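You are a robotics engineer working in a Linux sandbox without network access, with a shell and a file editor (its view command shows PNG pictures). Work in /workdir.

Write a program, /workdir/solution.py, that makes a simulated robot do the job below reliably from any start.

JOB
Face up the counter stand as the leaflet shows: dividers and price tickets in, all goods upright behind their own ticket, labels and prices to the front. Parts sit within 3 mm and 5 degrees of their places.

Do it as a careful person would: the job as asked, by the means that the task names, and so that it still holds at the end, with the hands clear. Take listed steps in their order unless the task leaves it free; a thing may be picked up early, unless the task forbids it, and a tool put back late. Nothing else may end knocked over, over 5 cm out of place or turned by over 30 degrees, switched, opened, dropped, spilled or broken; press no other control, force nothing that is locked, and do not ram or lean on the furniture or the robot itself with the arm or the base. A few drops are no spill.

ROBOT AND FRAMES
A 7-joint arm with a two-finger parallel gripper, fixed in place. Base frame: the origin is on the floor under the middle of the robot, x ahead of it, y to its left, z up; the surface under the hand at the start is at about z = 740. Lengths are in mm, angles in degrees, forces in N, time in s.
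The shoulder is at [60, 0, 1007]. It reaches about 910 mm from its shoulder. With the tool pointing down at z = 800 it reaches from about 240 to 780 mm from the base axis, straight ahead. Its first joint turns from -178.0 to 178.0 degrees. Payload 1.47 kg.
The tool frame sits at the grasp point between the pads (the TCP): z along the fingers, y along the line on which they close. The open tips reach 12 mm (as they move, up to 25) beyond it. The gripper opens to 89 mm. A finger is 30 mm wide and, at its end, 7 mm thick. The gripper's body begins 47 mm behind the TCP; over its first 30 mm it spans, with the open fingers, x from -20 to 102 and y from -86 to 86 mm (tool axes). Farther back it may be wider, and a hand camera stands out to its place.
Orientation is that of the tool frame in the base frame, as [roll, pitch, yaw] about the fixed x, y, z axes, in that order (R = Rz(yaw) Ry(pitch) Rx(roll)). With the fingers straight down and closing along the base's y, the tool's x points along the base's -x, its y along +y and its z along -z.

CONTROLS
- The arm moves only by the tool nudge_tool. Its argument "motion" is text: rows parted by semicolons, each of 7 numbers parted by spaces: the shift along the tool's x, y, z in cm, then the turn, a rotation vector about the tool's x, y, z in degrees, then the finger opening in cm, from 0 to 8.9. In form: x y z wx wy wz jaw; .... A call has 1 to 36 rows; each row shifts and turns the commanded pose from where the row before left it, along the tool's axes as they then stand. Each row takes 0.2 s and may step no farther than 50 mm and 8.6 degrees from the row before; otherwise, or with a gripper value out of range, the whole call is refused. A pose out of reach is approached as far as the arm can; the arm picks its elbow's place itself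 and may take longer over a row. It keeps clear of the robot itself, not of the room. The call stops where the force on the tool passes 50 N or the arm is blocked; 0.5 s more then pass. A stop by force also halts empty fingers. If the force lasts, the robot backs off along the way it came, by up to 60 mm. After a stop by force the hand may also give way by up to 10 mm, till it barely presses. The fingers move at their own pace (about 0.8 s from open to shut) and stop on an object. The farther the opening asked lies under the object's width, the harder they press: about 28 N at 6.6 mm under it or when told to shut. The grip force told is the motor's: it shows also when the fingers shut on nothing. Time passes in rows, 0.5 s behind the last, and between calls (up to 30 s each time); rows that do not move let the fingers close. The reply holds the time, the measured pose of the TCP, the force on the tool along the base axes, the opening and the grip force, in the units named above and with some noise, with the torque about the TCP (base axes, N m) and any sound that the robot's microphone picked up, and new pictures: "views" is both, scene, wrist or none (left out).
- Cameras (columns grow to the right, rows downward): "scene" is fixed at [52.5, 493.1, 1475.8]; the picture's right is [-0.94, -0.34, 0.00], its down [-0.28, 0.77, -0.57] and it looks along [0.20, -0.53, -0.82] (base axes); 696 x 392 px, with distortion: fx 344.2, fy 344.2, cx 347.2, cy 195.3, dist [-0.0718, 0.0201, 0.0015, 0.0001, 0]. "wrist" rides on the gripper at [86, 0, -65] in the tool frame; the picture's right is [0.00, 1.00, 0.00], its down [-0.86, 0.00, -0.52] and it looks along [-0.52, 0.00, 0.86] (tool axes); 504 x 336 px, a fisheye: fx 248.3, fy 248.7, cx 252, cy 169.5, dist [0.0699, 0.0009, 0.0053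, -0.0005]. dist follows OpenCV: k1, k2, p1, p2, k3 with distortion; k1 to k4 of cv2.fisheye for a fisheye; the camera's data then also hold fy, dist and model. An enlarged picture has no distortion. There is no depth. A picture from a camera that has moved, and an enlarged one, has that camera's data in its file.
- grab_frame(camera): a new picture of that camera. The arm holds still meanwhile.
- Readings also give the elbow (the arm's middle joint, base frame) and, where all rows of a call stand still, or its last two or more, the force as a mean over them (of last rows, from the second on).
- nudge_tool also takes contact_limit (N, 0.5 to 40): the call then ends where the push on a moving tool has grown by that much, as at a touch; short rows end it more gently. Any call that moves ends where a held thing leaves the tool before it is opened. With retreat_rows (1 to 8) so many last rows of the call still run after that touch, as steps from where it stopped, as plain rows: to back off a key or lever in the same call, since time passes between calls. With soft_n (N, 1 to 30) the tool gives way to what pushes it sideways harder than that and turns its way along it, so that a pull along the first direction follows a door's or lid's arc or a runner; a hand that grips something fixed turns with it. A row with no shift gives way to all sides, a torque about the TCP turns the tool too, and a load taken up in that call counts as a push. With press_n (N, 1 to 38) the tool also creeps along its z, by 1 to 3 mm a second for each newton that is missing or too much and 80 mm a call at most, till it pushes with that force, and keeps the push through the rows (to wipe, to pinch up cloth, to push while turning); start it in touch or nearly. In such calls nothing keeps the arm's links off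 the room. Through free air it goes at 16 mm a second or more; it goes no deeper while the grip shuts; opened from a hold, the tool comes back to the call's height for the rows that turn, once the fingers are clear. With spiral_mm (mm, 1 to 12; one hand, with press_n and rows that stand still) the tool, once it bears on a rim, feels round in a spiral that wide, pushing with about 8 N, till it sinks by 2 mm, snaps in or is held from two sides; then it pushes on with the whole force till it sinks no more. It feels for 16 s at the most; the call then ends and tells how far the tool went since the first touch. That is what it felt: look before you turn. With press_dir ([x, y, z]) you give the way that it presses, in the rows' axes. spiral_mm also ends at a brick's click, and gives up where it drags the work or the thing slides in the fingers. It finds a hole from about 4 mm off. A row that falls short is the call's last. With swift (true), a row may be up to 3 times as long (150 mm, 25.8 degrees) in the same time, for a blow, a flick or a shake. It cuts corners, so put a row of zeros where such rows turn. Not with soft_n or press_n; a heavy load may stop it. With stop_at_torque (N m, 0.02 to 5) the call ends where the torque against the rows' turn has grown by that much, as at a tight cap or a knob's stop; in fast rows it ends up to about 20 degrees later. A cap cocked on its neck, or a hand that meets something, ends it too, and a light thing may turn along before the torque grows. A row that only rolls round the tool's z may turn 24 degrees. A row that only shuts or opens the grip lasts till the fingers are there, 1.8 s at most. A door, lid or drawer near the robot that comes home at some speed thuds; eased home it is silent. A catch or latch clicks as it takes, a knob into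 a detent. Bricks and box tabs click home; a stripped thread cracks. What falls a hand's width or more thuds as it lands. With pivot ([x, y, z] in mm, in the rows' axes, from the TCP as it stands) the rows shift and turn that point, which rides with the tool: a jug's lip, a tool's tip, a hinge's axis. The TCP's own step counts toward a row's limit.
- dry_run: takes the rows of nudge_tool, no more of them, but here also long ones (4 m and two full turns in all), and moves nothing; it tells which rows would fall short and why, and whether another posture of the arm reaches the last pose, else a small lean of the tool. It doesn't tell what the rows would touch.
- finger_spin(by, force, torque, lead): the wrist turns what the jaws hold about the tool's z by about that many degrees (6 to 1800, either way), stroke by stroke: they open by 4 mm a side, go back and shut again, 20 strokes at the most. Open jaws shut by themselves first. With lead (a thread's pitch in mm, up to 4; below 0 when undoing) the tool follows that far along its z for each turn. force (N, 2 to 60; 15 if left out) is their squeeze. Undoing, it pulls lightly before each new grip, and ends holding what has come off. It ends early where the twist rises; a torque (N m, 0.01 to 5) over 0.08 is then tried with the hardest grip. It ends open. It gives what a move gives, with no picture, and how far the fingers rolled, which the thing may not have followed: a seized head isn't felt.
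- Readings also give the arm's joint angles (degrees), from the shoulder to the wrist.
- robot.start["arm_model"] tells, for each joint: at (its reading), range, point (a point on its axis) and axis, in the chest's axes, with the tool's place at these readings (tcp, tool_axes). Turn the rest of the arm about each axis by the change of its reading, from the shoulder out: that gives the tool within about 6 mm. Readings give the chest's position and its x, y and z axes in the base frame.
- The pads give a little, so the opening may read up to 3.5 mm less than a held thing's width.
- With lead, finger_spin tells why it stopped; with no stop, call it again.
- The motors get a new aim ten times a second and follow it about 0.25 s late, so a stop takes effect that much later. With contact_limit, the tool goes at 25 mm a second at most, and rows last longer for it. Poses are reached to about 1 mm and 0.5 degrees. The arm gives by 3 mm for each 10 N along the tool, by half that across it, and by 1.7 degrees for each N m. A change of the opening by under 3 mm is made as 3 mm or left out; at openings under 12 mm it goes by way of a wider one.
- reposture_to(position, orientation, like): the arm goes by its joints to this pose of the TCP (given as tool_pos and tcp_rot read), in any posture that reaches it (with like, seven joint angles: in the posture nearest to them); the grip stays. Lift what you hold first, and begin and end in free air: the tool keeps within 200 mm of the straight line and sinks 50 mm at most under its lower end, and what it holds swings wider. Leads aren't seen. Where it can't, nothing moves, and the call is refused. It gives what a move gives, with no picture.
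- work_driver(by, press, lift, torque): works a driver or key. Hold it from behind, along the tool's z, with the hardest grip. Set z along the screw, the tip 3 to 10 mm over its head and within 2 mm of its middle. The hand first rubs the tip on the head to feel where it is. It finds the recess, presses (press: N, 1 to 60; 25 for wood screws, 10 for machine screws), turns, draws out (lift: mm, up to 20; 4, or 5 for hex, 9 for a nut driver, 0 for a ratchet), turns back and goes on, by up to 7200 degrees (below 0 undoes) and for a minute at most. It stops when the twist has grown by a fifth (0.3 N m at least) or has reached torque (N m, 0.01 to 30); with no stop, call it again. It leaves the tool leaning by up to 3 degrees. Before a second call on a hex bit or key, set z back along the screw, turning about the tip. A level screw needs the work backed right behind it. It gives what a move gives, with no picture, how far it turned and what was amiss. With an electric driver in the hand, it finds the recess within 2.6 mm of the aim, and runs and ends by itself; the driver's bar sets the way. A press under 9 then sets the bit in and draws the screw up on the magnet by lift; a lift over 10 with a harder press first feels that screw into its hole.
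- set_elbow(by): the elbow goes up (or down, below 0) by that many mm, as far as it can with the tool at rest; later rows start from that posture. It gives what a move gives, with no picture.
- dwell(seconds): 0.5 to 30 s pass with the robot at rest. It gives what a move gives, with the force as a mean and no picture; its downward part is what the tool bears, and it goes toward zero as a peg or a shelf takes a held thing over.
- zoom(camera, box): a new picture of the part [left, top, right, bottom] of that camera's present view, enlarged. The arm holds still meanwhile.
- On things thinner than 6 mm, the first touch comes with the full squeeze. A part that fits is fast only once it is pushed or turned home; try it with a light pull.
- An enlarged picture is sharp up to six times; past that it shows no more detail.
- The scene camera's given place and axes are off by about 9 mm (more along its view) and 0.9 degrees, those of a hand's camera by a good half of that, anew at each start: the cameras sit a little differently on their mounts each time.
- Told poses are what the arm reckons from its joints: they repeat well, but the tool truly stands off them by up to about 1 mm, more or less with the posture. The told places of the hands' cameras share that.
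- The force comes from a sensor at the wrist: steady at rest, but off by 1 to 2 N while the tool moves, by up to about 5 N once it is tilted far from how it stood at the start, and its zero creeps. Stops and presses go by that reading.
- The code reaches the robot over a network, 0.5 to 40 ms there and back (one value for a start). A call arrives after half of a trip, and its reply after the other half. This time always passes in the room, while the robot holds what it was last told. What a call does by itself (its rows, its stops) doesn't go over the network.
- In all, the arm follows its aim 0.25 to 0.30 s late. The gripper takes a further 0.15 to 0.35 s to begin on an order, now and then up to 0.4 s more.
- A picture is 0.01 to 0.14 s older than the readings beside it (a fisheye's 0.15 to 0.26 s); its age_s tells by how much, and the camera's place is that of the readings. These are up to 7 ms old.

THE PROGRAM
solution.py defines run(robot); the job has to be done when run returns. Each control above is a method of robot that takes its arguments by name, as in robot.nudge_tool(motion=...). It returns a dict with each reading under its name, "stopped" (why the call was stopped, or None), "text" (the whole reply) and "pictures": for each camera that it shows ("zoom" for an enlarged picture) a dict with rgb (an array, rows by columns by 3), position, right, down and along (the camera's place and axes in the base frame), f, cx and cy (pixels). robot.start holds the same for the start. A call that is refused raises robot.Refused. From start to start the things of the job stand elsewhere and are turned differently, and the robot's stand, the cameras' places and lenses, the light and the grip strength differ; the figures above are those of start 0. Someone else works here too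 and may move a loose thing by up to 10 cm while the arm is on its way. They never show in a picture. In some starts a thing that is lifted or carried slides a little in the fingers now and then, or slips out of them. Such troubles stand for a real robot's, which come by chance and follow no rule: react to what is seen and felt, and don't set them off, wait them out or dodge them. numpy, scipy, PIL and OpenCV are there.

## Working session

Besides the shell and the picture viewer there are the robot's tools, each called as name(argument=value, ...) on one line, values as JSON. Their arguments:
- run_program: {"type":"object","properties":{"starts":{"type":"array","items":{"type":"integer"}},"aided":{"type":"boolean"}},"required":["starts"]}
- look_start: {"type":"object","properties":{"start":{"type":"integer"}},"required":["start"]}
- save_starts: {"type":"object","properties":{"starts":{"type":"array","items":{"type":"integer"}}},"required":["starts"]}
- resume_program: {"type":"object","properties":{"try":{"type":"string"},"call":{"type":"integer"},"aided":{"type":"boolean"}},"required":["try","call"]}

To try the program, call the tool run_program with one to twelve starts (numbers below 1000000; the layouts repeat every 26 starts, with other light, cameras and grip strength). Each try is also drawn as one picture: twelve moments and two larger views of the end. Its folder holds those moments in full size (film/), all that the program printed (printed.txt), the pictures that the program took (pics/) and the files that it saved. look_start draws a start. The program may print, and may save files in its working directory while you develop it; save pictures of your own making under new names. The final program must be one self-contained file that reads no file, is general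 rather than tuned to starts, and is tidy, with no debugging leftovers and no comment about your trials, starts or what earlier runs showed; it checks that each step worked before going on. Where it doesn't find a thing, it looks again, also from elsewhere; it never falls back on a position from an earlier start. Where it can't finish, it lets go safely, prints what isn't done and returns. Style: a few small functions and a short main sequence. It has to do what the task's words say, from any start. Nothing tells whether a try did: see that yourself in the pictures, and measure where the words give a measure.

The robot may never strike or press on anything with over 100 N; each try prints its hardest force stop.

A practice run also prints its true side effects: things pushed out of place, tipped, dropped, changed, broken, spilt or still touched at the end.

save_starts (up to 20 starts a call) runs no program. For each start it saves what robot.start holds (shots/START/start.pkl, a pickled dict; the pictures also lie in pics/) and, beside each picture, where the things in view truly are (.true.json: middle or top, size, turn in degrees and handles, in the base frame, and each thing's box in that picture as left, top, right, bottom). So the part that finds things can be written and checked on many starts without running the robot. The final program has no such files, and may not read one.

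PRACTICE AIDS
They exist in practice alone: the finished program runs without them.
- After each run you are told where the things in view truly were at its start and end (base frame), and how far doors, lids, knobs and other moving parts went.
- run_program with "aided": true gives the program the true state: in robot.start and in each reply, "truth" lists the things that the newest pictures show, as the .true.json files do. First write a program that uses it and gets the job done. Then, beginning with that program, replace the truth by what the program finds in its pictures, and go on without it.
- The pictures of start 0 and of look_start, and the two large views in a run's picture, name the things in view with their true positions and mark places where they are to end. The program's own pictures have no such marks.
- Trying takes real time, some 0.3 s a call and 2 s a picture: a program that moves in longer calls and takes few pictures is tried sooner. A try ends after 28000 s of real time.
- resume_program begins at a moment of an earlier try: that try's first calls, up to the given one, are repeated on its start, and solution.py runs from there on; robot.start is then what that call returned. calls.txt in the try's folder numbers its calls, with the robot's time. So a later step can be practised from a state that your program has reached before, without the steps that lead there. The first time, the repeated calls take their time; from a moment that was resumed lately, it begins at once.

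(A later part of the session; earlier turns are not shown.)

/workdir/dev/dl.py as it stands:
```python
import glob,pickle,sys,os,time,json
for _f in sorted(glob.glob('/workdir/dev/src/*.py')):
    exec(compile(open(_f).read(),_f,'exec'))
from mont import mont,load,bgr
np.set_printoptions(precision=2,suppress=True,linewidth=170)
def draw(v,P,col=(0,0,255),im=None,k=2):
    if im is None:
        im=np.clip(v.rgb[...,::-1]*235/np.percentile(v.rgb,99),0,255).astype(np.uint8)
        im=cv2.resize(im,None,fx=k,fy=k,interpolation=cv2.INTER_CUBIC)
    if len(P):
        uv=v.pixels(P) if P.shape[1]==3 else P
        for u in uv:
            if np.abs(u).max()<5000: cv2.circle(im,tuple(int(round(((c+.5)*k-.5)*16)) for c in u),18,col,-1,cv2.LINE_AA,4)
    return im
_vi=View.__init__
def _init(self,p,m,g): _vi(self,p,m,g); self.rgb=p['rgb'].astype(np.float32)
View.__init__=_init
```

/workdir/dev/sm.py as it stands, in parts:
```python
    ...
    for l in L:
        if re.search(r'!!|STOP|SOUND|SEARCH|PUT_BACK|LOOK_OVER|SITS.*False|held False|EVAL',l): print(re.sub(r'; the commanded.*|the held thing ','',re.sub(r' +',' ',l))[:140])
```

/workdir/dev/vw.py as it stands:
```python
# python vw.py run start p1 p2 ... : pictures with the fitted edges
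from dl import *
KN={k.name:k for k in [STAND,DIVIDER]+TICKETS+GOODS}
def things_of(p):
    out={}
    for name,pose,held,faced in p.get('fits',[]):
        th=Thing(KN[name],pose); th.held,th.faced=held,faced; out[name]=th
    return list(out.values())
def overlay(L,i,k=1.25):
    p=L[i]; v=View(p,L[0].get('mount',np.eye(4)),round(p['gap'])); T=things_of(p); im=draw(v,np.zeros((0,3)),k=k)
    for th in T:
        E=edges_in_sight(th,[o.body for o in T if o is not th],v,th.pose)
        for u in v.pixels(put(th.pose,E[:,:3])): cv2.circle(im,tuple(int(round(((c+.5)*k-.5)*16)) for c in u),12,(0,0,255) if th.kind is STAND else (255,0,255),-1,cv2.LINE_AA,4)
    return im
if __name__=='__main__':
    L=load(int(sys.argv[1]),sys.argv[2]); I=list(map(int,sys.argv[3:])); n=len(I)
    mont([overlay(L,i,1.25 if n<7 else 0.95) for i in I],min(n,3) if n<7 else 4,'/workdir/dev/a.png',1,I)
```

View /workdir/dev/a.png

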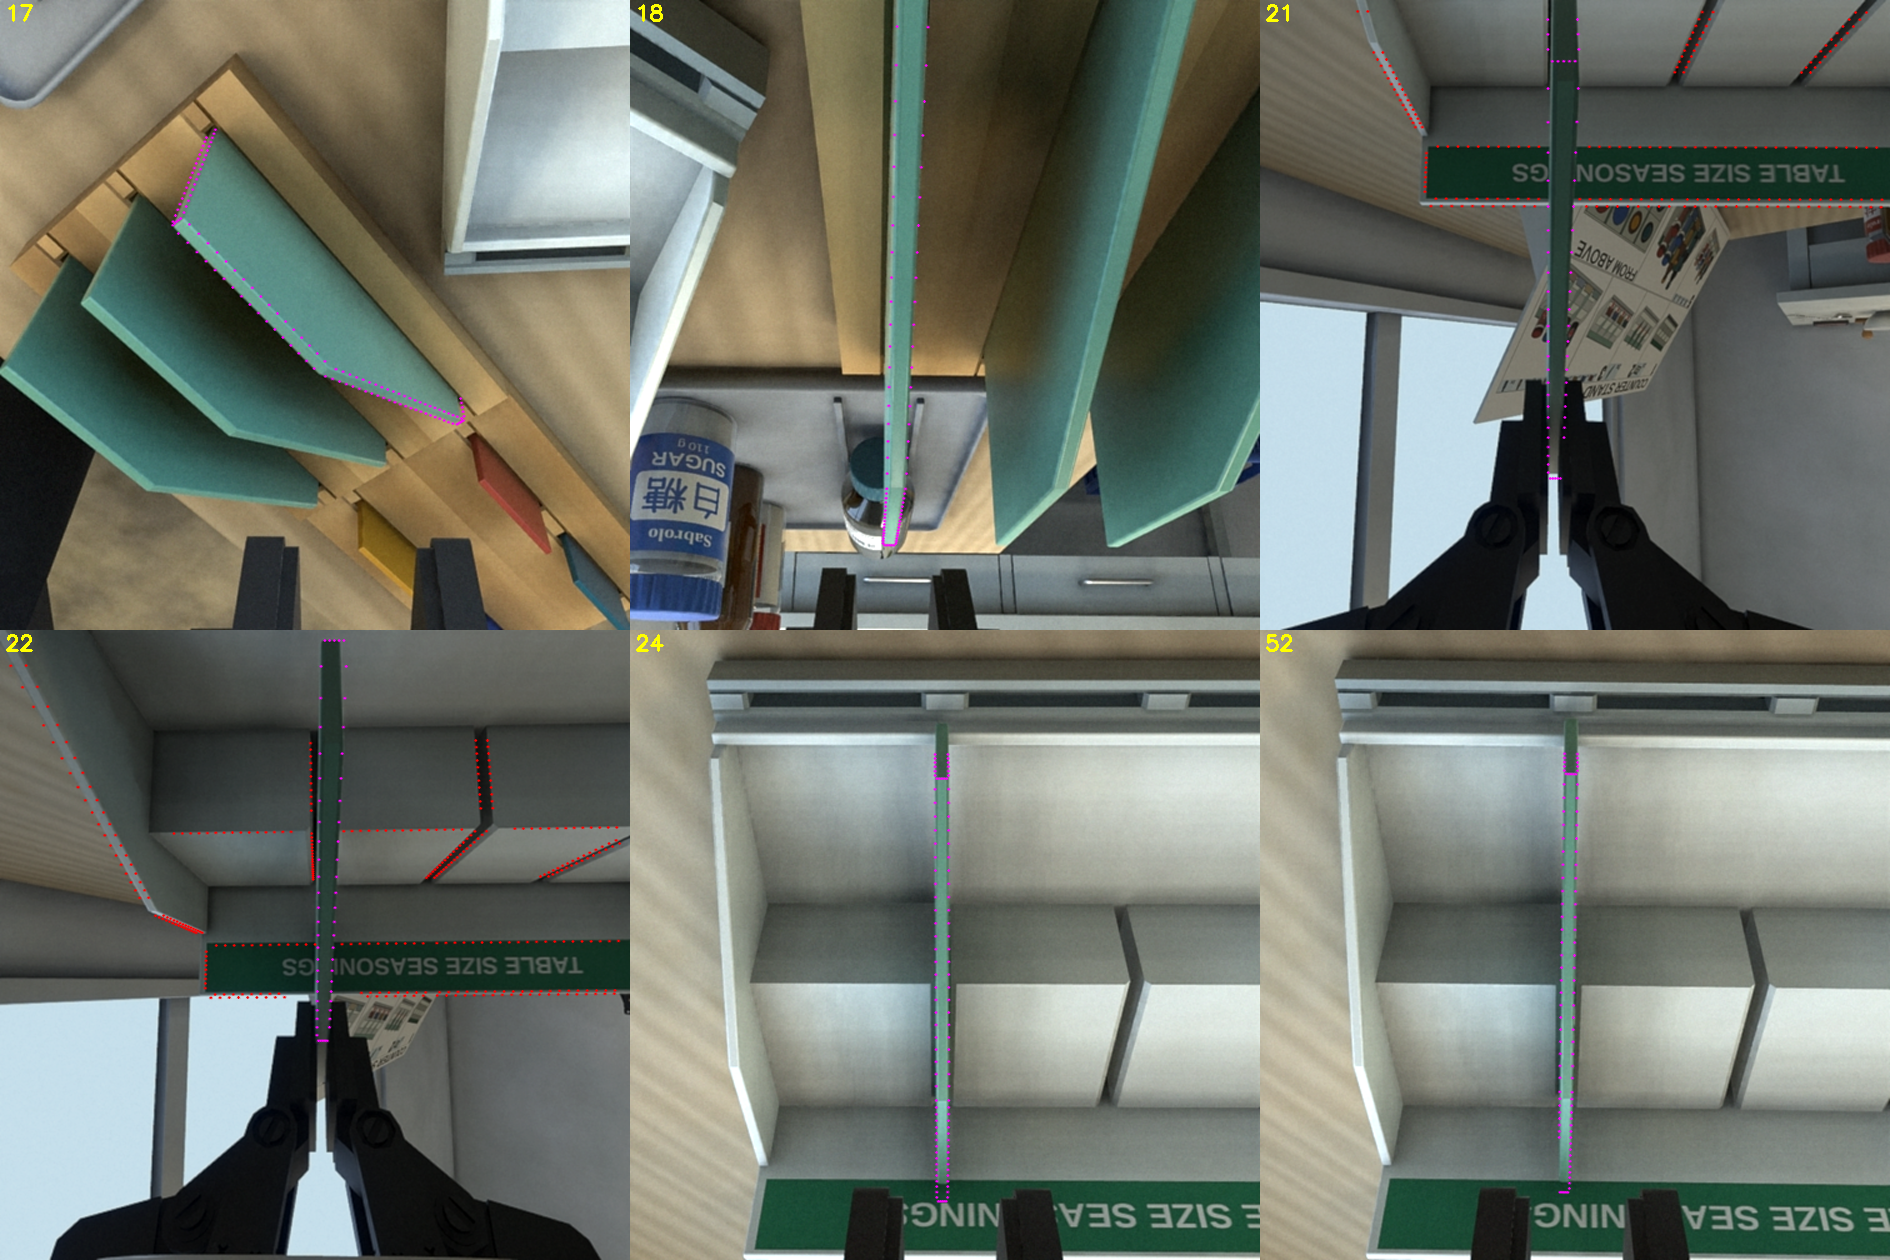

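```bash
cd /workdir/dev; awk '$1>860 && $1<1135' ../runs/042_start2/log.txt | cut -c1-165 | sed 's/  */ /g'; export OMP_NUM_THREADS=1 OPENBLAS_NUM_THREADS=1; python vw.py 42 2 74 77 126 137 138 140
```

```text
 872 #552 p119 measure salt jar False 0.00 faced err [-0.6 -1.2 -2. ] yaw 0.3 tilt 0.0/0
 872 #552 p119 !! take the salt jar is not seen under the hand 0.00
 877 #557 p120 measure salt jar True 0.98 err [-0.2 -1.5 -2. ] yaw 0.3 tilt 0.0/0
 885 #563 p121 measure salt jar True 0.74 0.84 err [-0.2 -1.4 -2.4] yaw 0.3 tilt 0.0/0
 885 #563 p121 measure salt jar True 0.88 0.90 faced err [-0.2 -1.4 -2.4] yaw -0.1 tilt 0.0/0
 885 #563 p121 PLAN back salt jar direct lean 32 side -135 tipz 86
 898 #571 p122 measure salt jar True 0.92 0.87 faced err [-0.6 -1.1 -2. ] yaw 0.2 tilt 0.0/0
 904 #573 p122 lower 0.0 off [0.5 0.1 0.5] [ 0.2 -0.1 0.1] F [-0.7 -0.5 0.4] 
 906 #575 p123 held 0.00 gap 50.5 slid [-0.2 0. -0.2 0. 0.1 0. ] err [-1.3 -0.5 -2. ] yaw 0.3 tilt 0.0/0
 910 #578 p124 held 0.88 gap 50.5 slid [ 0. -0.5 -0.5 -0.1 -0.4 0.2] err [-0.2 -1.1 -2.5] yaw 0.2 tilt 0.5/0
 918 #583 p125 held 0.93 gap 50.5 slid [ 6.1 -0.5 9.5 -0.2 -0.8 -0.4] err [ 0. -1. -2.] yaw 0.2 tilt 0.4/0
 918 #583 p125 stand 0.60 err [-0.2 -0.7 -1. ] yaw -0.2 tilt 0.0/0
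 923 #585 p125 lower 0.0 off [ 0.2 0.3 -0.1] [-0.2 0.4 0.2] F [-0.3 -0.3 -1.9] 
 923 #586 p126 held 0.94 gap 50.5 slid [ 6. -0.3 9.1 -0.2 -0.9 -0.4] err [ 0.2 -1.7 -1.3] yaw 0.7 tilt 0.4/1
 923 #586 p126 !! measure_stand the stand is not where it was 0.39
 923 #586 p126 !! leave the stand is not where it was 0.39
 926 #588 p127 held 0.94 gap 50.5 slid [ 6. -0.3 9.4 -0.2 -0.9 -0.4] err [-0.1 -1.5 -1.8] yaw 0.7 tilt 0.4/1
 931 #590 p127 STOP reposture_to the held thing left the tool; the commanded pose is now the measured one
 931 #590 p127 SOUND heard: thud
 931 #590 p127 !! put_back a move was stopped: the held thing left the tool; the commanded pose is now the measured one 0.94
 931 #590 p127 !! search_stand a move was stopped: the held thing left the tool; the commanded pose is now the measured one 0.94
 967 #611 p131 measure salt jar True 0.59 0.52 0.55 err [-0.8 -1. -4.2] yaw 90.6 tilt 90.0/84
 967 #611 p131 measure salt jar True 0.61 0.82 0.82 faced err [-1.1 -1.2 -2. ] yaw -0.2 tilt 83.4/84
 967 #611 p131 SEARCHED salt jar [(array([731., 213., 793.]), np.True_), (array([105., 751., 772.]), np.False_)]
 972 #615 p132 measure salt jar True 0.74 err [ 0.5 0.1 -1.9] yaw 102.0 tilt 0.0/0
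 978 #619 p133 measure salt jar True 0.62 0.70 err [ 0.4 0.1 -1.8] yaw 102.0 tilt 0.0/0
 978 #619 p133 measure salt jar True 0.82 0.73 faced err [ 0.6 0.1 -1.9] yaw -0.9 tilt 0.0/0
 978 #619 p133 PLAN back salt jar direct lean 32 side 45 tipz 86
 993 #627 p134 measure salt jar True 0.97 0.75 faced err [ 0.8 0.2 -2.1] yaw -2.0 tilt 0.0/0
 998 #629 p134 lower 0.0 off [-0.2 -0.9 -1.1] [-0.1 -0.7 0.4] F [-0.2 0.6 3.5] 
 1000 #631 p135 held 0.70 gap 50.8 slid [ 0.9 0.3 1.5 0.4 0.6 -0.8] err [ 1.3 1.1 -2.1] yaw -1.7 tilt 0.3/0
 1004 #634 p136 held 0.76 gap 50.5 slid [ 0.8 -0.2 1.3 0. 0.7 -0.7] err [ 1.3 0.9 -1.9] yaw -1.8 tilt 0.6/0
 1015 #640 p137 held 0.84 gap 50.5 slid [ 1.2 0.9 0.8 0.6 0.4 -1.7] err [ 0.9 -0.3 -2.1] yaw -0.1 tilt 0.3/0
 1015 #640 p137 stand 0.69 err [-0.2 -1.7 -1. ] yaw -0.4 tilt 0.0/0
 1020 #642 p137 lower 0.0 off [-0.4 -0.1 0.3] [-0. 0.1 0.2] F [-0.4 0. -1.9] 
 1020 #643 p138 held 0.91 gap 50.5 slid [ 1.6 0.7 0.5 0.8 0.2 -2.3] err [ 0.4 -0.7 -1.7] yaw -0.0 tilt 0.1/0
 1020 #643 p138 stand 0.77 err [-0.3 -1.3 -1. ] yaw -0.6 tilt 0.0/0
 1024 #645 p138 lower 0.0 off [ 2. -0.2 -2.1] [-0.1 0.4 0.4] F [-0.1 1.1 2.3] 
 1036 #653 p139 stand 0.83 err [-0.1 -0.8 -1. ] yaw -0.4 tilt 0.0/0
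 1036 #654 p140 measure salt jar True 0.89 err [ 0.5 -2.7 -1.6] yaw 1.6 tilt 0.0/0
 1036 #654 p140 measure salt jar True 0.94 faced err [ 0.5 -2.4 -1.6] yaw -0.0 tilt 0.0/0
 1036 #654 p140 SITS back salt jar False [-0.3 -2.2 -0. 0. 0. -1.6]
 1036 #654 p140 PLAN back salt jar direct lean 32 side 60 tipz 72
 1045 #660 p141 measure salt jar True 0.94 0.91 faced err [ 0.6 -1.3 -2.2] yaw -1.6 tilt 0.0/0
 1050 #662 p141 lower 0.0 off [-0.3 -0.3 -0.3] [-0. 0.4 0.2] F [-0.4 0. -0.3] 
 1053 #664 p142 held 0.87 gap 50.5 slid [ 0.9 0.3 0.5 -1.2 -0.6 1.8] err [ 1.1 -1.1 -2.1] yaw -3.9 tilt 0.2/0
 1057 #667 p143 held 0.94 gap 50.5 slid [ 1.1 0.1 0.4 -0.9 -0.6 1.3] err [ 0.9 -0.7 -1.4] yaw -3.4 tilt 0.3/0
 1058 #669 p144 held 0.95 gap 50.5 slid [ 1.1 0.1 -0. -1.5 -0.7 2.3] err [ 0.4 0.2 -1.3] yaw -4.4 tilt 0.4/0
 1058 #669 p144 stand 0.54 err [-0. -0.2 -1. ] yaw -0.3 tilt 0.0/0
 1064 #671 p144 lower 0.0 off [ 0.3 -0.4 -0.8] [0. 0. 0.1] F [-0.5 -0.2 -2. ] 
 1064 #672 p145 held 0.84 gap 50.5 slid [ 0.9 0.1 0.1 -1.6 -0.7 2.3] err [ 1.1 -0.6 -2. ] yaw -4.4 tilt 0.0/0
 1064 #672 p145 stand 0.65 err [-0. -1.4 -1. ] yaw -0.5 tilt 0.0/0
 1068 #674 p145 lower 0.0 off [ 1.6 0.2 -2. ] [-0. 0.1 -0.1] F [-0.6 0.1 1.8] 
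 1080 #681 p146 stand 0.81 err [-0. -0.9 -1. ] yaw -0.4 tilt 0.0/0
 1080 #682 p147 measure salt jar True 0.87 err [ 0.5 -2.2 -1.6] yaw -3.4 tilt 0.0/0
 1080 #682 p147 measure salt jar True 0.87 faced err [ 0.5 -2. -1.6] yaw -0.8 tilt 0.0/0
 1080 #682 p147 SITS back salt jar False [-0.3 -2.7 -0. -0. -0. 2.5]
 1080 #682 p147 PLAN back salt jar direct lean 32 side 60 tipz 72
 1088 #688 p148 measure salt jar True 0.92 0.86 faced err [ 0.6 -0.9 -2.2] yaw -0.6 tilt 0.0/0
 1094 #690 p148 lower 0.0 off [ 0.1 -0.3 -0. ] [ 0.4 0. -0.1] F [-0.6 0.1 -0.6] 
 1096 #692 p149 held 0.88 gap 50.5 slid [ 0.1 0.4 0.6 -0.7 -0.3 1.3] err [ 0.6 -0.7 -2.1] yaw -1.7 tilt 0.2/0
 1100 #695 p150 held 0.90 gap 50.5 slid [ 0.3 0.3 0.9 -0.4 -0.3 0.9] err [ 0.7 -0.6 -1.7] yaw -1.2 tilt 0.3/0
 1101 #697 p151 held 0.92 gap 50.5 slid [ 0.6 0.5 0.5 -0.5 -0.4 0.9] err [ 1.2 -0.5 -2. ] yaw -0.8 tilt 0.2/0
 1101 #697 p151 stand 0.54 err [ 0.1 0. -1. ] yaw -0.2 tilt 0.0/0
 1107 #699 p151 lower 0.0 off [-0.4 -0.2 0.5] [ 0.2 -0.3 -0.1] F [-0.7 0.1 -2.1] 
 1107 #700 p152 held 0.90 gap 50.5 slid [-1.9 0.5 4.3 -0.7 -1.1 1.1] err [ 1.1 -0.9 -1.9] yaw -0.3 tilt 1.0/1
 1107 #700 p152 stand 0.65 err [ 0.1 -1.3 -1. ] yaw -0.4 tilt 0.0/0
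 1111 #702 p152 lower 0.0 off [ 1.3 0.1 -2.5] [-0.3 0.1 0.3] F [-0.9 -0.3 2.3] 
 1125 #711 p153 stand 0.80 err [-0. -0.8 -1. ] yaw -0.4 tilt 0.0/0
 1125 #712 p154 measure salt jar True 0.83 err [-0.2 -2.3 -1.6] yaw 0.6 tilt 0.0/0
 1125 #712 p154 measure salt jar True 0.98 faced err [-0.1 -2.1 -1.6] yaw 0.4 tilt 0.0/0
 1125 #712 p154 SITS back salt jar False [-1. -3. 0. 0. -0. -0.2]
 1125 #712 p154 PLAN back salt jar direct lean 32 side 45 tipz 79
 1134 #718 p155 measure salt jar True 0.87 0.92 faced err [ 0.5 -1.4 -2. ] yaw 0.2 tilt 0.0/0
```

View /workdir/dev/a.png

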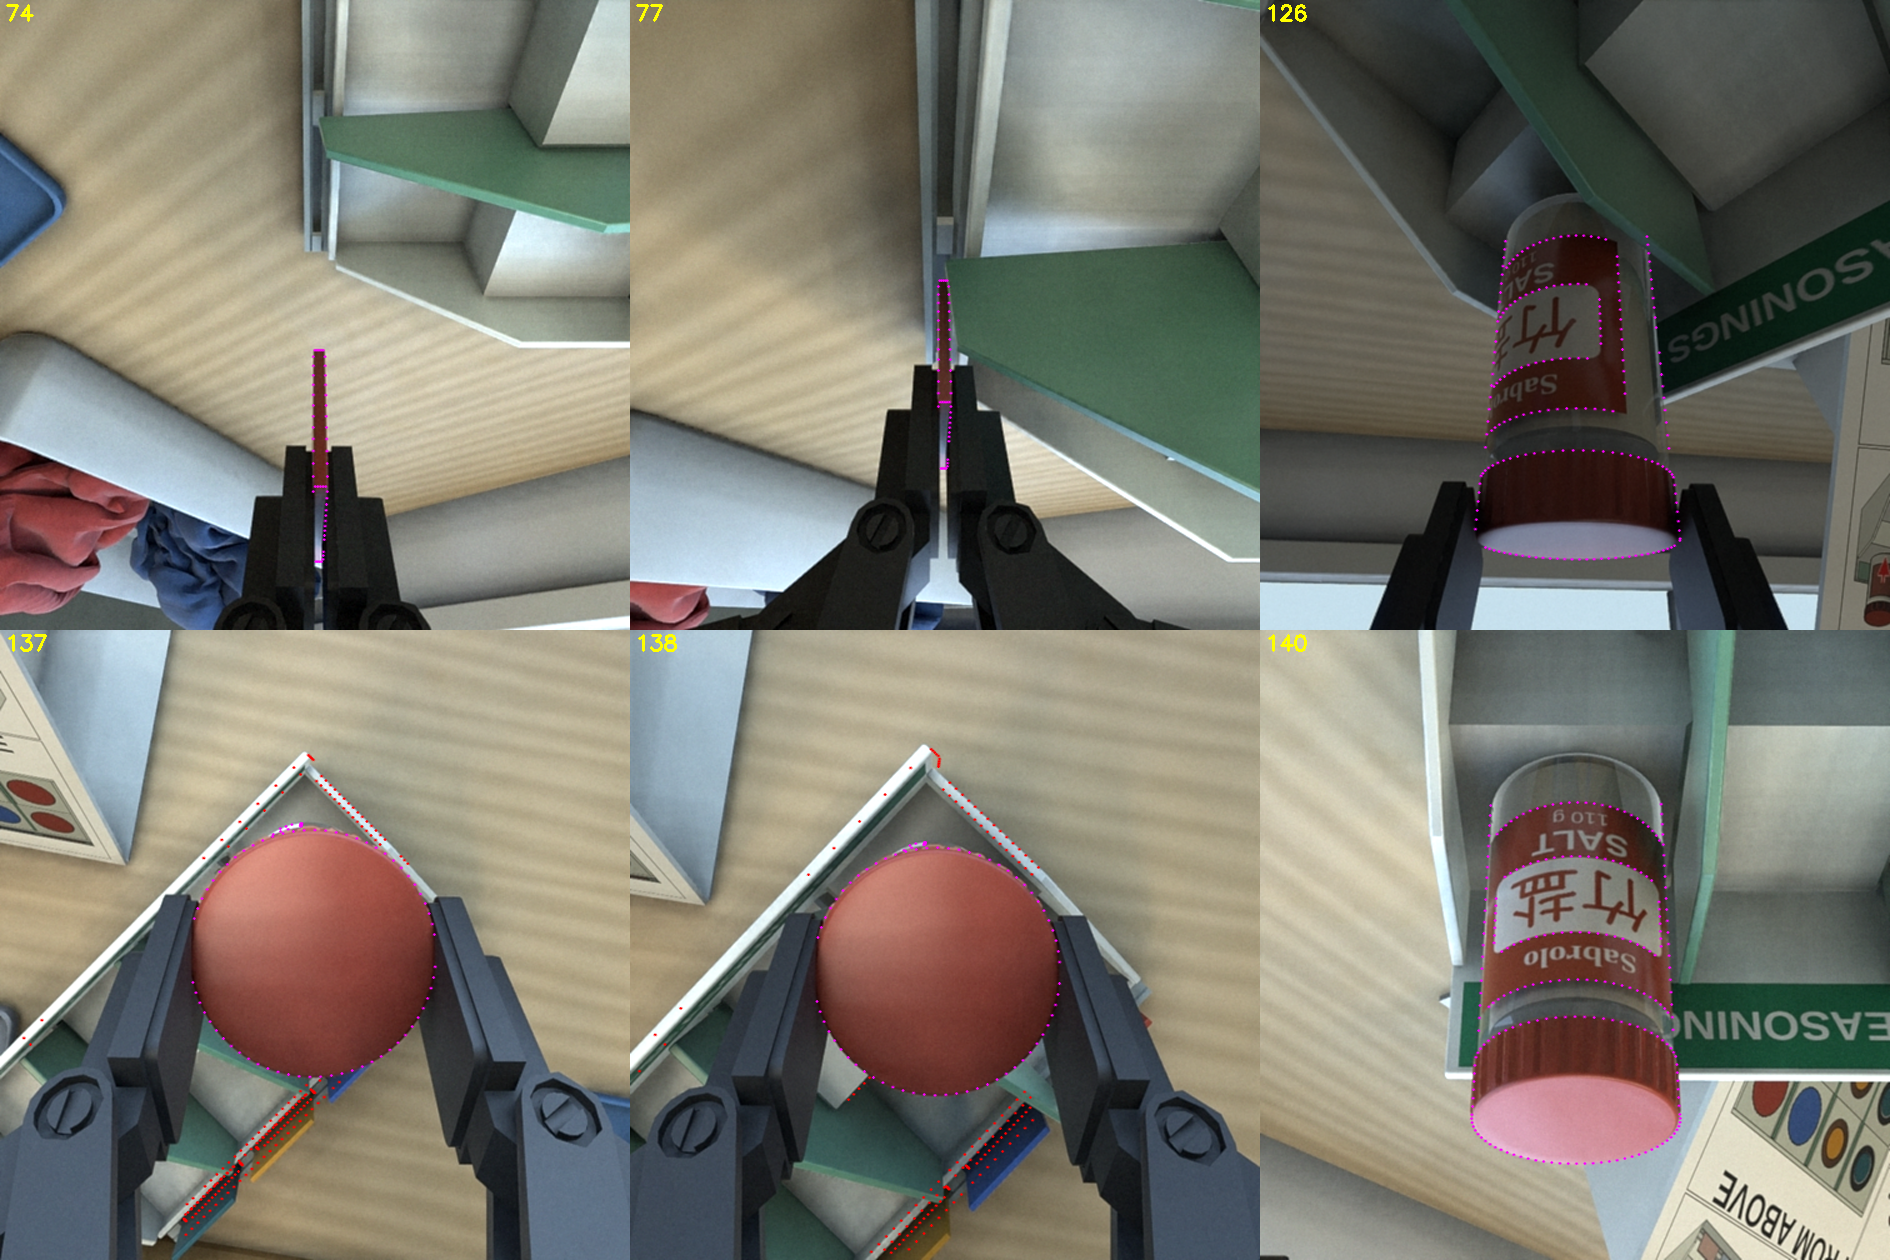

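```bash
cd /workdir/runs; for d in 0[2-4]*; do [ -f $d/log.txt ] || continue; n=$(grep -c PLAN $d/log.txt); s=$(grep -E "left the tool|slipped out|slid too far|SOUND" $d/log.txt | sed 's/  */ /g; s/; the commanded.*//; s/the held thing//' | cut -c1-75 | tr '\n' '|'); echo "$d plans=$n $s"; done | cut -c1-420
```

```text
020_start27 plans=1 
021_start27 plans=7 
022_start27 plans=13 
023_start27 plans=20 
023_start30 plans=21 
024_start27 plans=4  236 #155 p40 STOP nudge_tool stopped in row 6:  left the tool|
024_start30 plans=19 
024_start31 plans=16 
025_start30 plans=0 
026_start30 plans=0 
028_start30 plans=0 
029_start27 plans=18  84 #63 p16 STOP nudge_tool stopped in row 8:  left the tool| 86 #64 p16 !! take the divider slipped out 0.86|
029_start30 plans=3  161 #113 p25 STOP reposture_to  left the tool| 161 #113 p25 !! leave a move was stopped:  left the tool|
030_start30 plans=17 
030_start31 plans=6 
030_start32 plans=19 
030_start33 plans=17 
031_start104 plans=0 
031_start105 plans=0 
031_start107 plans=0 
031_start112 plans=0 
032_start52 plans=21  370 #251 p56 STOP nudge_tool stopped in row 8:  left the tool| 371 #252 p56 !! take the sugar ticket slipped out 0.81| 898 #598 p130 STOP nudge_tool stopped in row 5:  left the tool| 899 #599 p130 !! take the sugar jar slipped out 1.00|
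032_start53 plans=20  526 #351 p75 STOP reposture_to  left the tool| 526 #351 p75 !! leave a move was stopped:  left the tool|
032_start55 plans=17 
032_start60 plans=17 
032_start61 plans=70  523 #369 p78 !! take the divider slid too far in the fingers | 888 #634 p135 STOP nudge_tool stopped in row 6:  left the tool| 890 #635 p135 !! take the sugar ticket slipped out 0.91| 1186 #843 p179 STOP reposture_to  left the tool| 1186 #843 p179 SOUND heard: thud| 1186 #843 p179 !! leave a move was stopped:  left the tool| 2818 #1883 p393 STOP reposture_to  left the tool| 2818 #1883 p393 SOUND
032_start62 plans=18  562 #370 p78 STOP reposture_to  left the tool| 562 #370 p78 SOUND heard: thud| 562 #370 p78 !! leave a move was stopped:  left the tool|
034_start60 plans=0 
036_start69 plans=19 
036_start73 plans=0 
036_start86 plans=21  186 #111 p26 !! take the divider slid too far in the fingers |
036_start87 plans=19 
039_start2 plans=21  1343 #847 p170 !! take the sugar jar slid too far in the fingers |
039_start73 plans=20  1260 #847 p183 STOP nudge_tool stopped in row 3:  left the tool| 1262 #848 p183 !! take the vinegar bottle slipped out 0.73|
039_start78 plans=18  491 #310 p67 STOP nudge_tool stopped in row 14:  left the tool| 491 #310 p67 !! leave a move was stopped: stopped in row 14:  left the too|
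039_start98 plans=18  780 #508 p108 STOP nudge_tool stopped in row 8:  left the tool| 782 #509 p108 !! take the sugar jar slipped out 0.86|
040_start2 plans=0 
041_start2 plans=0 
042_start110 plans=20  508 #331 p70 !! take the soy sauce ticket slid too far in the fingers |
042_start113 plans=20 
042_start2 plans=33  931 #590 p127 STOP reposture_to  left the tool| 931 #590 p127 SOUND heard: thud| 931 #590 p127 !! put_back a move was stopped:  left the tool| 931 #590 p127 !! search_stand a move was stopped:  left the tool| 2197 #1438 p336 STOP nudge_tool stopped in row 5:  left the tool| 2198 #1439 p336 !! take the sugar jar slipped out 0.91|
042_start73 plans=20  555 #356 p76 !! take the sugar jar slid too far in the fingers |
```

```bash
cd /workdir/runs; for x in "029_start30 161" "032_start53 526" "032_start61 1186" "032_start61 2818" "032_start62 562" "039_start78 491"; do set -- $x; echo "== $1"; awk -v t=$2 '$1>=t-14 && $1<t+60' $1/log.txt | sed 's/  */ /g' | grep -v " lower \| stand 0" | cut -c1-150 | head -14; done
```

```text
== 029_start30
 148 #105 p24 held True 0.70 gap 4.0 slid [-0.1 0.5 0.4 0.2 0. 0.4] err [-0.5 -0.8 0.4] yaw -0.1 tilt 0.0/0
 151 #108 p25 held True 0.66 gap 4.0 slid [-0.1 0.6 -1.3 0.7 0.1 0.2] err [-0.5 -1.6 18.6] yaw 0.1 tilt 0.5/0
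 161 #113 p25 STOP reposture_to the held thing left the tool; the commanded pose is now the measured one
 161 #113 p25 !! leave a move was stopped: the held thing left the tool; the commanded pose is now the measured one 
 194 #132 p29 measure divider False 0.10 err [ 9.9 36.6 37.5] yaw -2.2 tilt 0.0/103
 200 #136 p30 measure divider False 0.24 err [ 9.9 36.6 37.5] yaw -2.2 tilt 0.0/103
 200 #136 p30 !! inspect the divider is not where it was 0.24
 206 #140 p31 measure divider False 0.19 err [-37.5 -3.2 37.5] yaw 15.8 tilt 0.0/103
 213 #145 p32 measure divider False 0.13 err [-37.5 -3.2 37.5] yaw 15.8 tilt 0.0/103
 213 #145 p32 !! inspect the divider is not where it was 0.13
== 032_start53
 515 #343 p73 measure sugar jar True 0.78 0.82 faced err [ 0. 0.4 -0.3] yaw -0.6 tilt 0.0/0
 522 #347 p74 held 0.73 gap 50.8 slid [-0.2 -0.1 0.1 -0.1 0.2 0. ] err [ 0.5 0.8 -0.3] yaw -0.7 tilt 0.1/0
 525 #350 p75 held 0.74 gap 50.8 slid [-0.2 0. 0. -0.2 0.1 0. ] err [-0.2 0.7 -0.2] yaw -0.7 tilt 0.3/0
 526 #351 p75 STOP reposture_to the held thing left the tool; the commanded pose is now the measured one
 526 #351 p75 !! leave a move was stopped: the held thing left the tool; the commanded pose is now the measured one 
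 536 #359 p76 measure sugar jar True 0.90 err [-0.9 -0.9 0.4] yaw -3.6 tilt 0.0/0
 536 #359 p76 measure sugar jar True 0.92 faced err [-0.6 -0.6 0.1] yaw -0.5 tilt 0.0/0
 536 #359 p76 PLAN back sugar jar direct lean 0 side 90 tipz 72
 548 #366 p77 measure sugar jar True 0.79 0.85 faced err [ 0. -0.2 -0.6] yaw -0.9 tilt 0.0/0
 556 #370 p78 held 0.76 gap 50.8 slid [ 0.4 0.2 -0.2 0.1 0.1 0.1] err [ 0.4 0. -0.5] yaw -1.1 tilt 0.1/0
 559 #373 p79 held 0.73 gap 50.8 slid [ 0.5 0.2 -0.2 0. 0.1 -0.3] err [ 0.8 0.9 -0.4] yaw -0.7 tilt 0.1/0
 567 #379 p80 held 0.83 gap 50.8 slid [ 0.2 0.3 -1. -0. -0.3 -0.5] err [-0.3 0.1 0.3] yaw -0.6 tilt 0.5/0
 573 #382 p81 held 0.80 gap 50.8 slid [-0. 0.2 -0.8 0.1 -0.5 -1.3] err [ 0.4 -0.2 0.3] yaw 0.2 tilt 0.2/0
== 032_start61
 1174 #835 p177 measure salt jar True 0.78 0.73 faced err [-0.8 -0.2 -0.6] yaw 0.5 tilt 0.0/0
 1181 #839 p178 held 0.75 gap 50.1 slid [-0.1 -0.2 0.2 -0.3 -0.1 -0.1] err [-0.7 -1.1 -0.6] yaw 0.9 tilt 0.1/0
 1184 #842 p179 held 0.72 gap 50.1 slid [ 0.3 -0.4 -0.2 -0.6 0.2 0.7] err [-0.1 -0. -0.4] yaw 0.0 tilt 0.5/0
 1186 #843 p179 STOP reposture_to the held thing left the tool; the commanded pose is now the measured one
 1186 #843 p179 SOUND heard: thud
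 1186 #843 p179 !! leave a move was stopped: the held thing left the tool; the commanded pose is now the measured one 
 1194 #849 p180 measure vinegar bottle True 0.92 err [ 0.6 -0.7 -0.6] yaw 120.0 tilt 0.0/0
 1200 #853 p181 measure vinegar bottle True 0.86 0.86 err [ 0.6 -0.7 -0.2] yaw 120.0 tilt 0.0/0
 1200 #853 p181 measure vinegar bottle True 0.91 0.91 faced err [ 0.5 -0.7 -0.2] yaw 0.4 tilt 0.0/0
 1200 #853 p181 PLAN back vinegar bottle direct lean 22 side -30 tipz 120
 1204 #856 p182 measure vinegar bottle True 0.96 0.89 faced err [ 0.8 -0.8 0.4] yaw -0.4 tilt 0.0/0
 1212 #860 p183 held 0.88 gap 29.7 slid [ 0.7 -0.1 0.3 0.2 0.1 -0.1] err [ 1.5 -0.9 0.2] yaw -0.3 tilt 0.1/0
 1216 #863 p184 held 0.82 gap 29.7 slid [ 0.8 -0.1 0.6 0.3 -0. 0.1] err [ 1.4 -0.6 -0.5] yaw -0.6 tilt 0.1/0
 1228 #870 p185 held 0.90 gap 29.7 slid [ 1. -0.6 0.5 0.1 -0. -0.3] err [ 0.5 0. -0. ] yaw -0.1 tilt 0.1/0
== 032_start61
 2806 #1875 p391 measure soy sauce bottle True 0.60 0.60 faced err [-0.5 -0.5 -0.3] yaw -43.0 tilt 0.1/0
 2813 #1879 p392 held 0.56 gap 29.7 slid [ 0.4 -0.4 -0.2 0.2 -0.2 0.1] err [-0.8 0.3 -0.2] yaw -43.0 tilt 0.4/0
 2817 #1882 p393 held 0.70 gap 29.7 slid [ 0.7 -0.2 -0.3 0.1 -0.3 0.4] err [-0.5 0.3 0.3] yaw -43.3 tilt 0.4/0
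 2818 #1883 p393 STOP reposture_to the held thing left the tool; the commanded pose is now the measured one
 2818 #1883 p393 SOUND heard: thud
 2818 #1883 p393 !! leave a move was stopped: the held thing left the tool; the commanded pose is now the measured one 
 2852 #1904 p397 measure soy sauce bottle True 0.56 err [ -2.4 1.5 -18.9] yaw -110.3 tilt 90.0/105
 2860 #1910 p398 measure soy sauce bottle True 0.54 err [ 8.9 -2. -18.7] yaw 57.7 tilt 90.0/105
 2860 #1910 p398 measure soy sauce bottle True 0.58 faced err [ 11. -2.7 -18.4] yaw -31.8 tilt 90.1/105
 2860 #1910 p398 SEARCHED soy sauce bottle [(array([154., 653., 767.]), np.False_), (array([393., 460., 772.]), np.False_)]
 2867 #1916 p399 measure soy sauce bottle True 0.65 err [ 2. -0.2 -17.1] yaw -25.6 tilt 90.1/105
 2875 #1922 p400 measure soy sauce bottle True 0.64 err [ 8.8 -2.6 -15.8] yaw -31.5 tilt 90.1/105
 2875 #1922 p400 measure soy sauce bottle True 0.62 faced err [ 8.9 -2.5 -15.9] yaw -31.7 tilt 90.1/105
 2875 #1922 p400 PLAN front soy sauce bottle stage lean 40 side 140 tipz 63
== 032_start62
 550 #362 p76 measure sugar jar True 0.80 0.77 faced err [-0.5 -0.2 -0.5] yaw 0.2 tilt 0.0/0
 557 #366 p77 held 0.86 gap 50.4 slid [ 0.2 -0.5 0.2 -0.2 -0.2 0.1] err [-0.6 -0. -0.4] yaw 0.1 tilt 0.1/0
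 560 #369 p78 held 0.82 gap 50.4 slid [ 0.2 -0.4 0.1 -0.3 -0.2 0.2] err [-0.5 0.1 -0.5] yaw 0.0 tilt 0.1/0
 562 #370 p78 STOP reposture_to the held thing left the tool; the commanded pose is now the measured one
 562 #370 p78 SOUND heard: thud
 562 #370 p78 !! leave a move was stopped: the held thing left the tool; the commanded pose is now the measured one 
 599 #390 p82 measure sugar jar True 0.95 err [-0.7 0. -0.5] yaw 164.0 tilt 0.0/0
 599 #390 p82 measure sugar jar True 0.93 faced err [-0.4 0.1 -0.7] yaw 0.7 tilt 0.0/0
 599 #390 p82 SEARCHED sugar jar [(array([212., 595., 794.]), np.True_), (array([517., 268., 794.]), np.True_)]
 601 #392 p83 measure sugar jar True 0.87 err [-0.5 0.2 -0.7] yaw 0.7 tilt 0.0/0
 601 #392 p83 measure sugar jar True 0.86 faced err [-0.3 0.2 -0.8] yaw 0.7 tilt 0.0/0
 601 #392 p83 PLAN back sugar jar direct lean 0 side 90 tipz 72
 612 #399 p84 measure sugar jar True 0.78 0.73 faced err [-0.6 0.2 -0.7] yaw 0.8 tilt 0.0/0
 620 #403 p85 held 0.83 gap 50.7 slid [-0. -0.6 -0.5 -0. -0. 0.7] err [-0.3 0.1 -0.5] yaw 0.2 tilt 0.1/0
== 039_start78
 478 #302 p65 measure salt ticket True 0.87 0.89 faced err [-0.2 -0.8 0.2] yaw 1.1 tilt 0.0/0
 484 #306 p66 held 0.71 gap 2.6 slid [-0.5 0.1 0.3 0.2 0.1 -0.1] err [-0.3 -0.3 0.2] yaw 0.2 tilt 0.2/0
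 488 #309 p67 held 0.86 gap 2.6 slid [-0.7 0.5 0.7 0. 0.3 0.1] err [-0.1 0.1 -0.5] yaw 0.0 tilt 0.3/0
 491 #310 p67 STOP nudge_tool stopped in row 14: the held thing left the tool; the commanded pose is now the measured one
 491 #310 p67 !! leave a move was stopped: stopped in row 14: the held thing left the tool; the commanded pose is now the measured one 
 523 #330 p71 measure salt ticket True 0.65 1.00 1.00 err [ 4.4 0.7 -3.5] yaw -176.5 tilt 6.2/12
 529 #334 p72 measure salt ticket True 0.68 0.81 0.94 err [ 2.3 -1.4 -0.2] yaw -178.7 tilt 6.9/12
 536 #339 p73 measure salt ticket True 0.78 0.77 0.67 0.82 0.87 0.87 err [ 2. -1.3 -0.5] yaw -179.6 tilt 6.9/12
 542 #343 p74 measure salt ticket True 0.51 0.97 1.00 0.74 0.67 0.69 err [ 0.2 -0.8 -0.1] yaw -179.0 tilt 12.1/12
 542 #343 p74 measure salt ticket True 0.94 0.94 0.94 0.76 0.72 0.73 faced err [ 0.2 -0.8 -0.2] yaw 0.9 tilt 12.1/12
 542 #343 p74 SEARCHED salt ticket [(array([363., 107., 764.]), np.True_)]
```

```bash
cd /workdir/dev; export OMP_NUM_THREADS=1 OPENBLAS_NUM_THREADS=1; awk '($1>185 && $1<225) || ($1>625 && $1<700) || ($1>880 && $1<915)' ../runs/042_start113/log.txt | cut -c1-150 | sed 's/  */ /g'; python vw.py 42 113 28 29 87; cat t_yaw.py t_rel.py t_sv.py
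```

```text
 186 #111 p26 held 0.61 gap 3.9 slid [ 0.7 0.3 -0.8 -1. 0.9 -0.5] err [0.9 1.4 0.5] yaw -0.1 tilt 13.8/13
 186 #111 p26 stand 0.88 err [-0.3 -0.5 -0.3] yaw -0.1 tilt 0.1/0
 193 #113 p26 lower 0.0 off [-0.9 -0.5 0.2] [ 0.1 -0. -0. ] F [ 0.1 0.1 -0.6] 
 193 #114 p27 held 0.52 gap 3.9 slid [ 0.9 0.4 -1.6 -1.2 0.9 -0.4] err [0.9 1.4 1.6] yaw -0.2 tilt 12.9/12
 193 #114 p27 stand 0.90 err [-0.5 -0.5 -0.3] yaw -0.1 tilt 0.1/0
 197 #116 p27 lower 0.0 off [ 0.4 0.7 -0.5] [-0.4 0.1 -0. ] F [ 2.3 -1.3 0.4] 
 211 #125 p28 !! measure_stand the stand is not where it was 0.39
 211 #125 p28 !! inspect the stand is not where it was 0.39
 221 #132 p29 stand 0.87 err [-0.5 -1.2 -0.3] yaw -0.0 tilt 0.1/0
 221 #132 p29 SEARCH_STAND None
 630 #405 p84 measure sugar jar True 0.66 err [ 0.5 0.3 -1.1] yaw -175.0 tilt 0.0/0
 630 #405 p84 measure sugar jar True 0.74 faced err [ 0.5 0.3 -1.1] yaw -0.1 tilt 0.0/0
 630 #405 p84 PLAN back sugar jar direct lean 22 side 150 tipz 79
 640 #412 p85 measure sugar jar True 0.66 0.72 faced err [ 0.2 0.4 -0.8] yaw 0.7 tilt 0.0/0
 644 #414 p85 lower 0.0 off [ 0.2 0.1 -0. ] [ 0. -0.4 0.2] F [ 0. 0.3 -0.7] 
 647 #416 p86 held 0.69 gap 50.4 slid [ 0.1 -0.4 0.5 -1.6 0.8 2.5] err [-0.4 1. -0.8] yaw -2.2 tilt 0.5/0
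 650 #419 p87 held 0.65 gap 50.4 slid [ 0.2 -0.5 0.1 -1.9 0.6 2.7] err [-0.9 0.7 -0.5] yaw -2.4 tilt 0.6/0
 650 #419 p87 !! leave a pose is out of reach 
 650 #419 p87 !! leave a pose is out of reach 
 650 #419 p87 !! leave a pose is out of reach 
 650 #419 p87 !! leave a pose is out of reach 
 650 #420 p88 held 0.73 gap 50.4 slid [-0.1 -0.3 0.4 -1.8 0.7 1.6] err [-0.7 0.9 -0.9] yaw -1.3 tilt 0.9/0
 655 #422 p88 lower 0.0 off [ 0.6 -0.2 -2.5] [-0.1 0. -0.2] F [-0.3 -0.1 2.4] 
 660 #425 p88 PUT_BACK None
 666 #431 p89 measure sugar jar True 0.65 0.85 0.71 err [ 0.3 -0.5 -1.4] yaw -0.3 tilt 0.0/0
 666 #431 p89 measure sugar jar True 0.72 0.71 0.73 faced err [ 0.2 -0.5 -1.4] yaw 0.7 tilt 0.0/0
 666 #431 p89 PLAN back sugar jar direct lean 22 side -30 tipz 79
 676 #438 p90 measure sugar jar True 0.90 0.88 0.88 0.80 0.79 0.80 faced err [ 0.1 -0.6 -1. ] yaw 0.7 tilt 0.0/0
 682 #440 p90 lower 0.0 off [-0.4 0.2 0. ] [-0.5 0. -0.1] F [ 0.2 -0.2 -0.4] 
 684 #442 p91 held 0.94 gap 50.4 slid [ 0.7 0.4 -0.1 0.8 -0.4 0.5] err [-0.2 0.2 -0.7] yaw 0.3 tilt 0.4/0
 688 #445 p92 held 0.95 gap 50.4 slid [ 1. 0.5 -0. 0.6 -0.5 0.2] err [-0.2 -0.6 -0.7] yaw 0.6 tilt 0.5/0
 890 #574 p118 held 0.75 gap 29.7 slid [ 1.2 -0.8 0.5 -1.6 -0.5 2. ] err [-0.1 0.5 -1.6] yaw -1.1 tilt 0.2/0
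 890 #574 p118 stand 0.83 err [-0.6 -0.5 -0.3] yaw -0.1 tilt 0.1/0
 896 #576 p118 lower 0.0 off [-0.2 0.1 0.5] [-0.1 -0.1 -0. ] F [-0.4 0.3 -3.1] 
 896 #577 p119 held 0.74 gap 29.7 slid [ 2. -1.3 -0.3 -2.6 -0.6 3.6] err [-0.1 0.2 -0.6] yaw -3.0 tilt 0.3/0
 896 #577 p119 stand 0.86 err [-0.6 -0.7 -0.3] yaw -0.1 tilt 0.1/0
 900 #579 p119 lower 0.0 off [ 2.3 0.5 -2.6] [-0.1 -0.1 0. ] F [-1.2 0.5 2.5] 
 910 #586 p120 stand 0.70 err [-0.1 -0.8 -0.3] yaw 0.0 tilt 0.1/0
 910 #587 p121 measure vinegar bottle True 0.86 err [-0.8 -1.5 -1. ] yaw -3.0 tilt 0.1/0
 910 #587 p121 measure vinegar bottle True 0.89 faced err [-0.7 -1.3 -0.9] yaw 1.6 tilt 0.1/0
 910 #587 p121 SITS back vinegar bottle False [ 0. -0.4 0.1 -0. 0. 4.6]
 910 #587 p121 PLAN back vinegar bottle direct lean 22 side 90 tipz 120
from t_held import *
def restore(L,i,k=0):
    s=L[i]['calls'][k]; M=L[0]['mount']
    class C(Counter):
        def __init__(s): pass
    c=C(); c.things=[]; c.in_hand=s['in_hand']; c.spots=[]
    class A: pass
    c.arm=A(); c.arm.pose=s['tool']
    V=lambda n:View(L[n],M,round(L[n]['gap']))
    for name,pose,faced,held,pl,vs_ in s['things']:
        t=Thing(KN[name],pose.copy()); t.faced,t.held,t.place=faced,held,PLACES[pl] if pl is not None else None; t.vn=vs_; c.things.append(t)
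    c.stand=c.things[0]
    args=[c.things[a[1]] if isinstance(a,tuple) and a[0]=='thing' else V(a[1]) if isinstance(a,tuple) and a[0]=='view' else a for a in s['args']]
    return c,s['name'],args,s['kw']
def truth_of(th,T):
    T=[t for t in T if all(x in t['name'] for x in th.kind.name.split())]
    return min(T,key=lambda t:np.linalg.norm(centre(th)-t['centre']))
def unwrap(th,v):
    a,z=np.meshgrid(np.arange(-180,180,0.5)-90,np.arange(100,10,-0.25)); P=(th.kind.radius*toward(a)+z[...,None]*Z)
    W=put(th.pose,P); ok=(unit(v.eye-W)*(toward(a)@th.pose[:3,:3].T)).sum(-1)>0.1
    im=sample(v.rgb,v.pixels(W))*ok[...,None]
    return np.clip(im[...,::-1]*235/np.percentile(v.rgb,99),0,255).astype(np.uint8)
if __name__=='__main__':
    L=load(24,30); ims=[]; lab=[]
    for i in range(len(L)):
        if 'calls' in L[i] and L[i]['calls'][0]['name']=='measure':
            c,name,args,kw=restore(L,i); th=args[0]
            if isinstance(th.kind,Good) and th.place and len(ims)<9:
                t=truth_of(th,L[i]['truth']); f=[x for x in L[i]['fits'] if x[0]==th.kind.name][-1][1]
                th.pose=flat(*f[:3,3],t['yaw']); ims.append(unwrap(th,args[1])); lab.append(i)
    mont(ims,3,'/workdir/dev/a.png',0.85,lab)
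# relative error (held - stand) in the hover view and the low view of each placement
import glob,re,sys,numpy as np
np.set_printoptions(precision=1,suppress=True,linewidth=200)
rows=[]
for f in sorted(glob.glob('/workdir/runs/0[3-9]*/log.txt')):
    if int(f.split('/')[-2][:3])<int(sys.argv[1]): continue
    name=None; pairs=[]; held=None
    for l in open(f):
        m=re.search(r'PLAN (.*) (direct|stage) lean (\d+) side (-?\d+)',l)
        if m: name=m.group(1); info=m.group(3,4); pairs=[]
        m=re.search(r'p(\d+)\s+(held|stand) ([\d.]+).* err \[(.*?)\] yaw (\S+)',l)
        if m:
            e=np.array(m.group(4).split(),float)
            if m.group(2)=='held': held=(m.group(1),e,float(m.group(5)))
            elif held and held[0]==m.group(1) and name and ('jar' in name or 'bottle' in name):
                pairs.append((held[1],e,float(m.group(3)),m.group(1),held[2]-float(m.group(5))))
                if len(pairs)==2: rows.append((f.split('/')[-2],name,info,pairs)); pairs=[]
R=np.array([[p[0][0]-p[0][1],p[1][0]-p[1][1],p[1][0]-p[0][1],p[1][0]-(p[0][1]+p[1][1])/2] for *_,p in rows])[...,:2]
n=np.linalg.norm(R,axis=2)
for k,t in enumerate(('hover','low','held low/stand hover','mean stand')):
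    print(t,'mean',R[:,k].mean(0),'sd',R[:,k].std(0).round(2),'rms %.2f'%np.sqrt((n[:,k]**2).mean()),'pcts',np.percentile(n[:,k],(50,90,97,100)))
for row,r,m in zip(rows,R,n):
    if m.max()>1.8: print(row[0],row[1],row[2],row[3][0][3],'sup',row[3][0][2],row[3][1][2],*r)
print(len(rows))
from t_yaw import *
ims=[]; lab=[]; cache={}
for run,start,i in eval(sys.argv[1]):
    L=cache.get((run,start)) or cache.setdefault((run,start),load(run,start))
    k=[s['name'] for s in L[i]['calls']].index('measure_stand'); c,name,(view,*rest),kw=restore(L,i,k); th=c.stand
    others=c.bodies(c.stand)+([c.held.body] if c.held else []); sup=fit(th,[view],others,th.pose,(3,3,.01,.01,.01,1))
    E=edges_in_sight(th,others,view,th.pose); off,s,sh=probe(view,E,th.pose,np.array([th.pose]),0.8); miss,w=peaks(off,s); ok=(w>.25)&(abs(miss)<off[:,-1]*.5)
    im=draw(view,put(th.pose,E[ok,:3]),(0,255,0),k=3); draw(view,put(th.pose,E[~ok,:3]),(0,0,255),im,k=3)
    uv=view.pixels(th.corners(0)).clip(0,view.size)*3; m=((uv.min(0)+uv.max(0))/2); h=np.ptp(uv,axis=0).max()/2
    im=cv2.warpAffine(im,np.array([[1,0,h-m[0]],[0,1,h*.8-m[1]]])*(330/h),(660,528),flags=cv2.INTER_CUBIC); ims.append(im); lab.append(f'{start}/{i} {sup:.2f}')
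mont(ims,min(len(ims),3),'a.png',1,lab)
```

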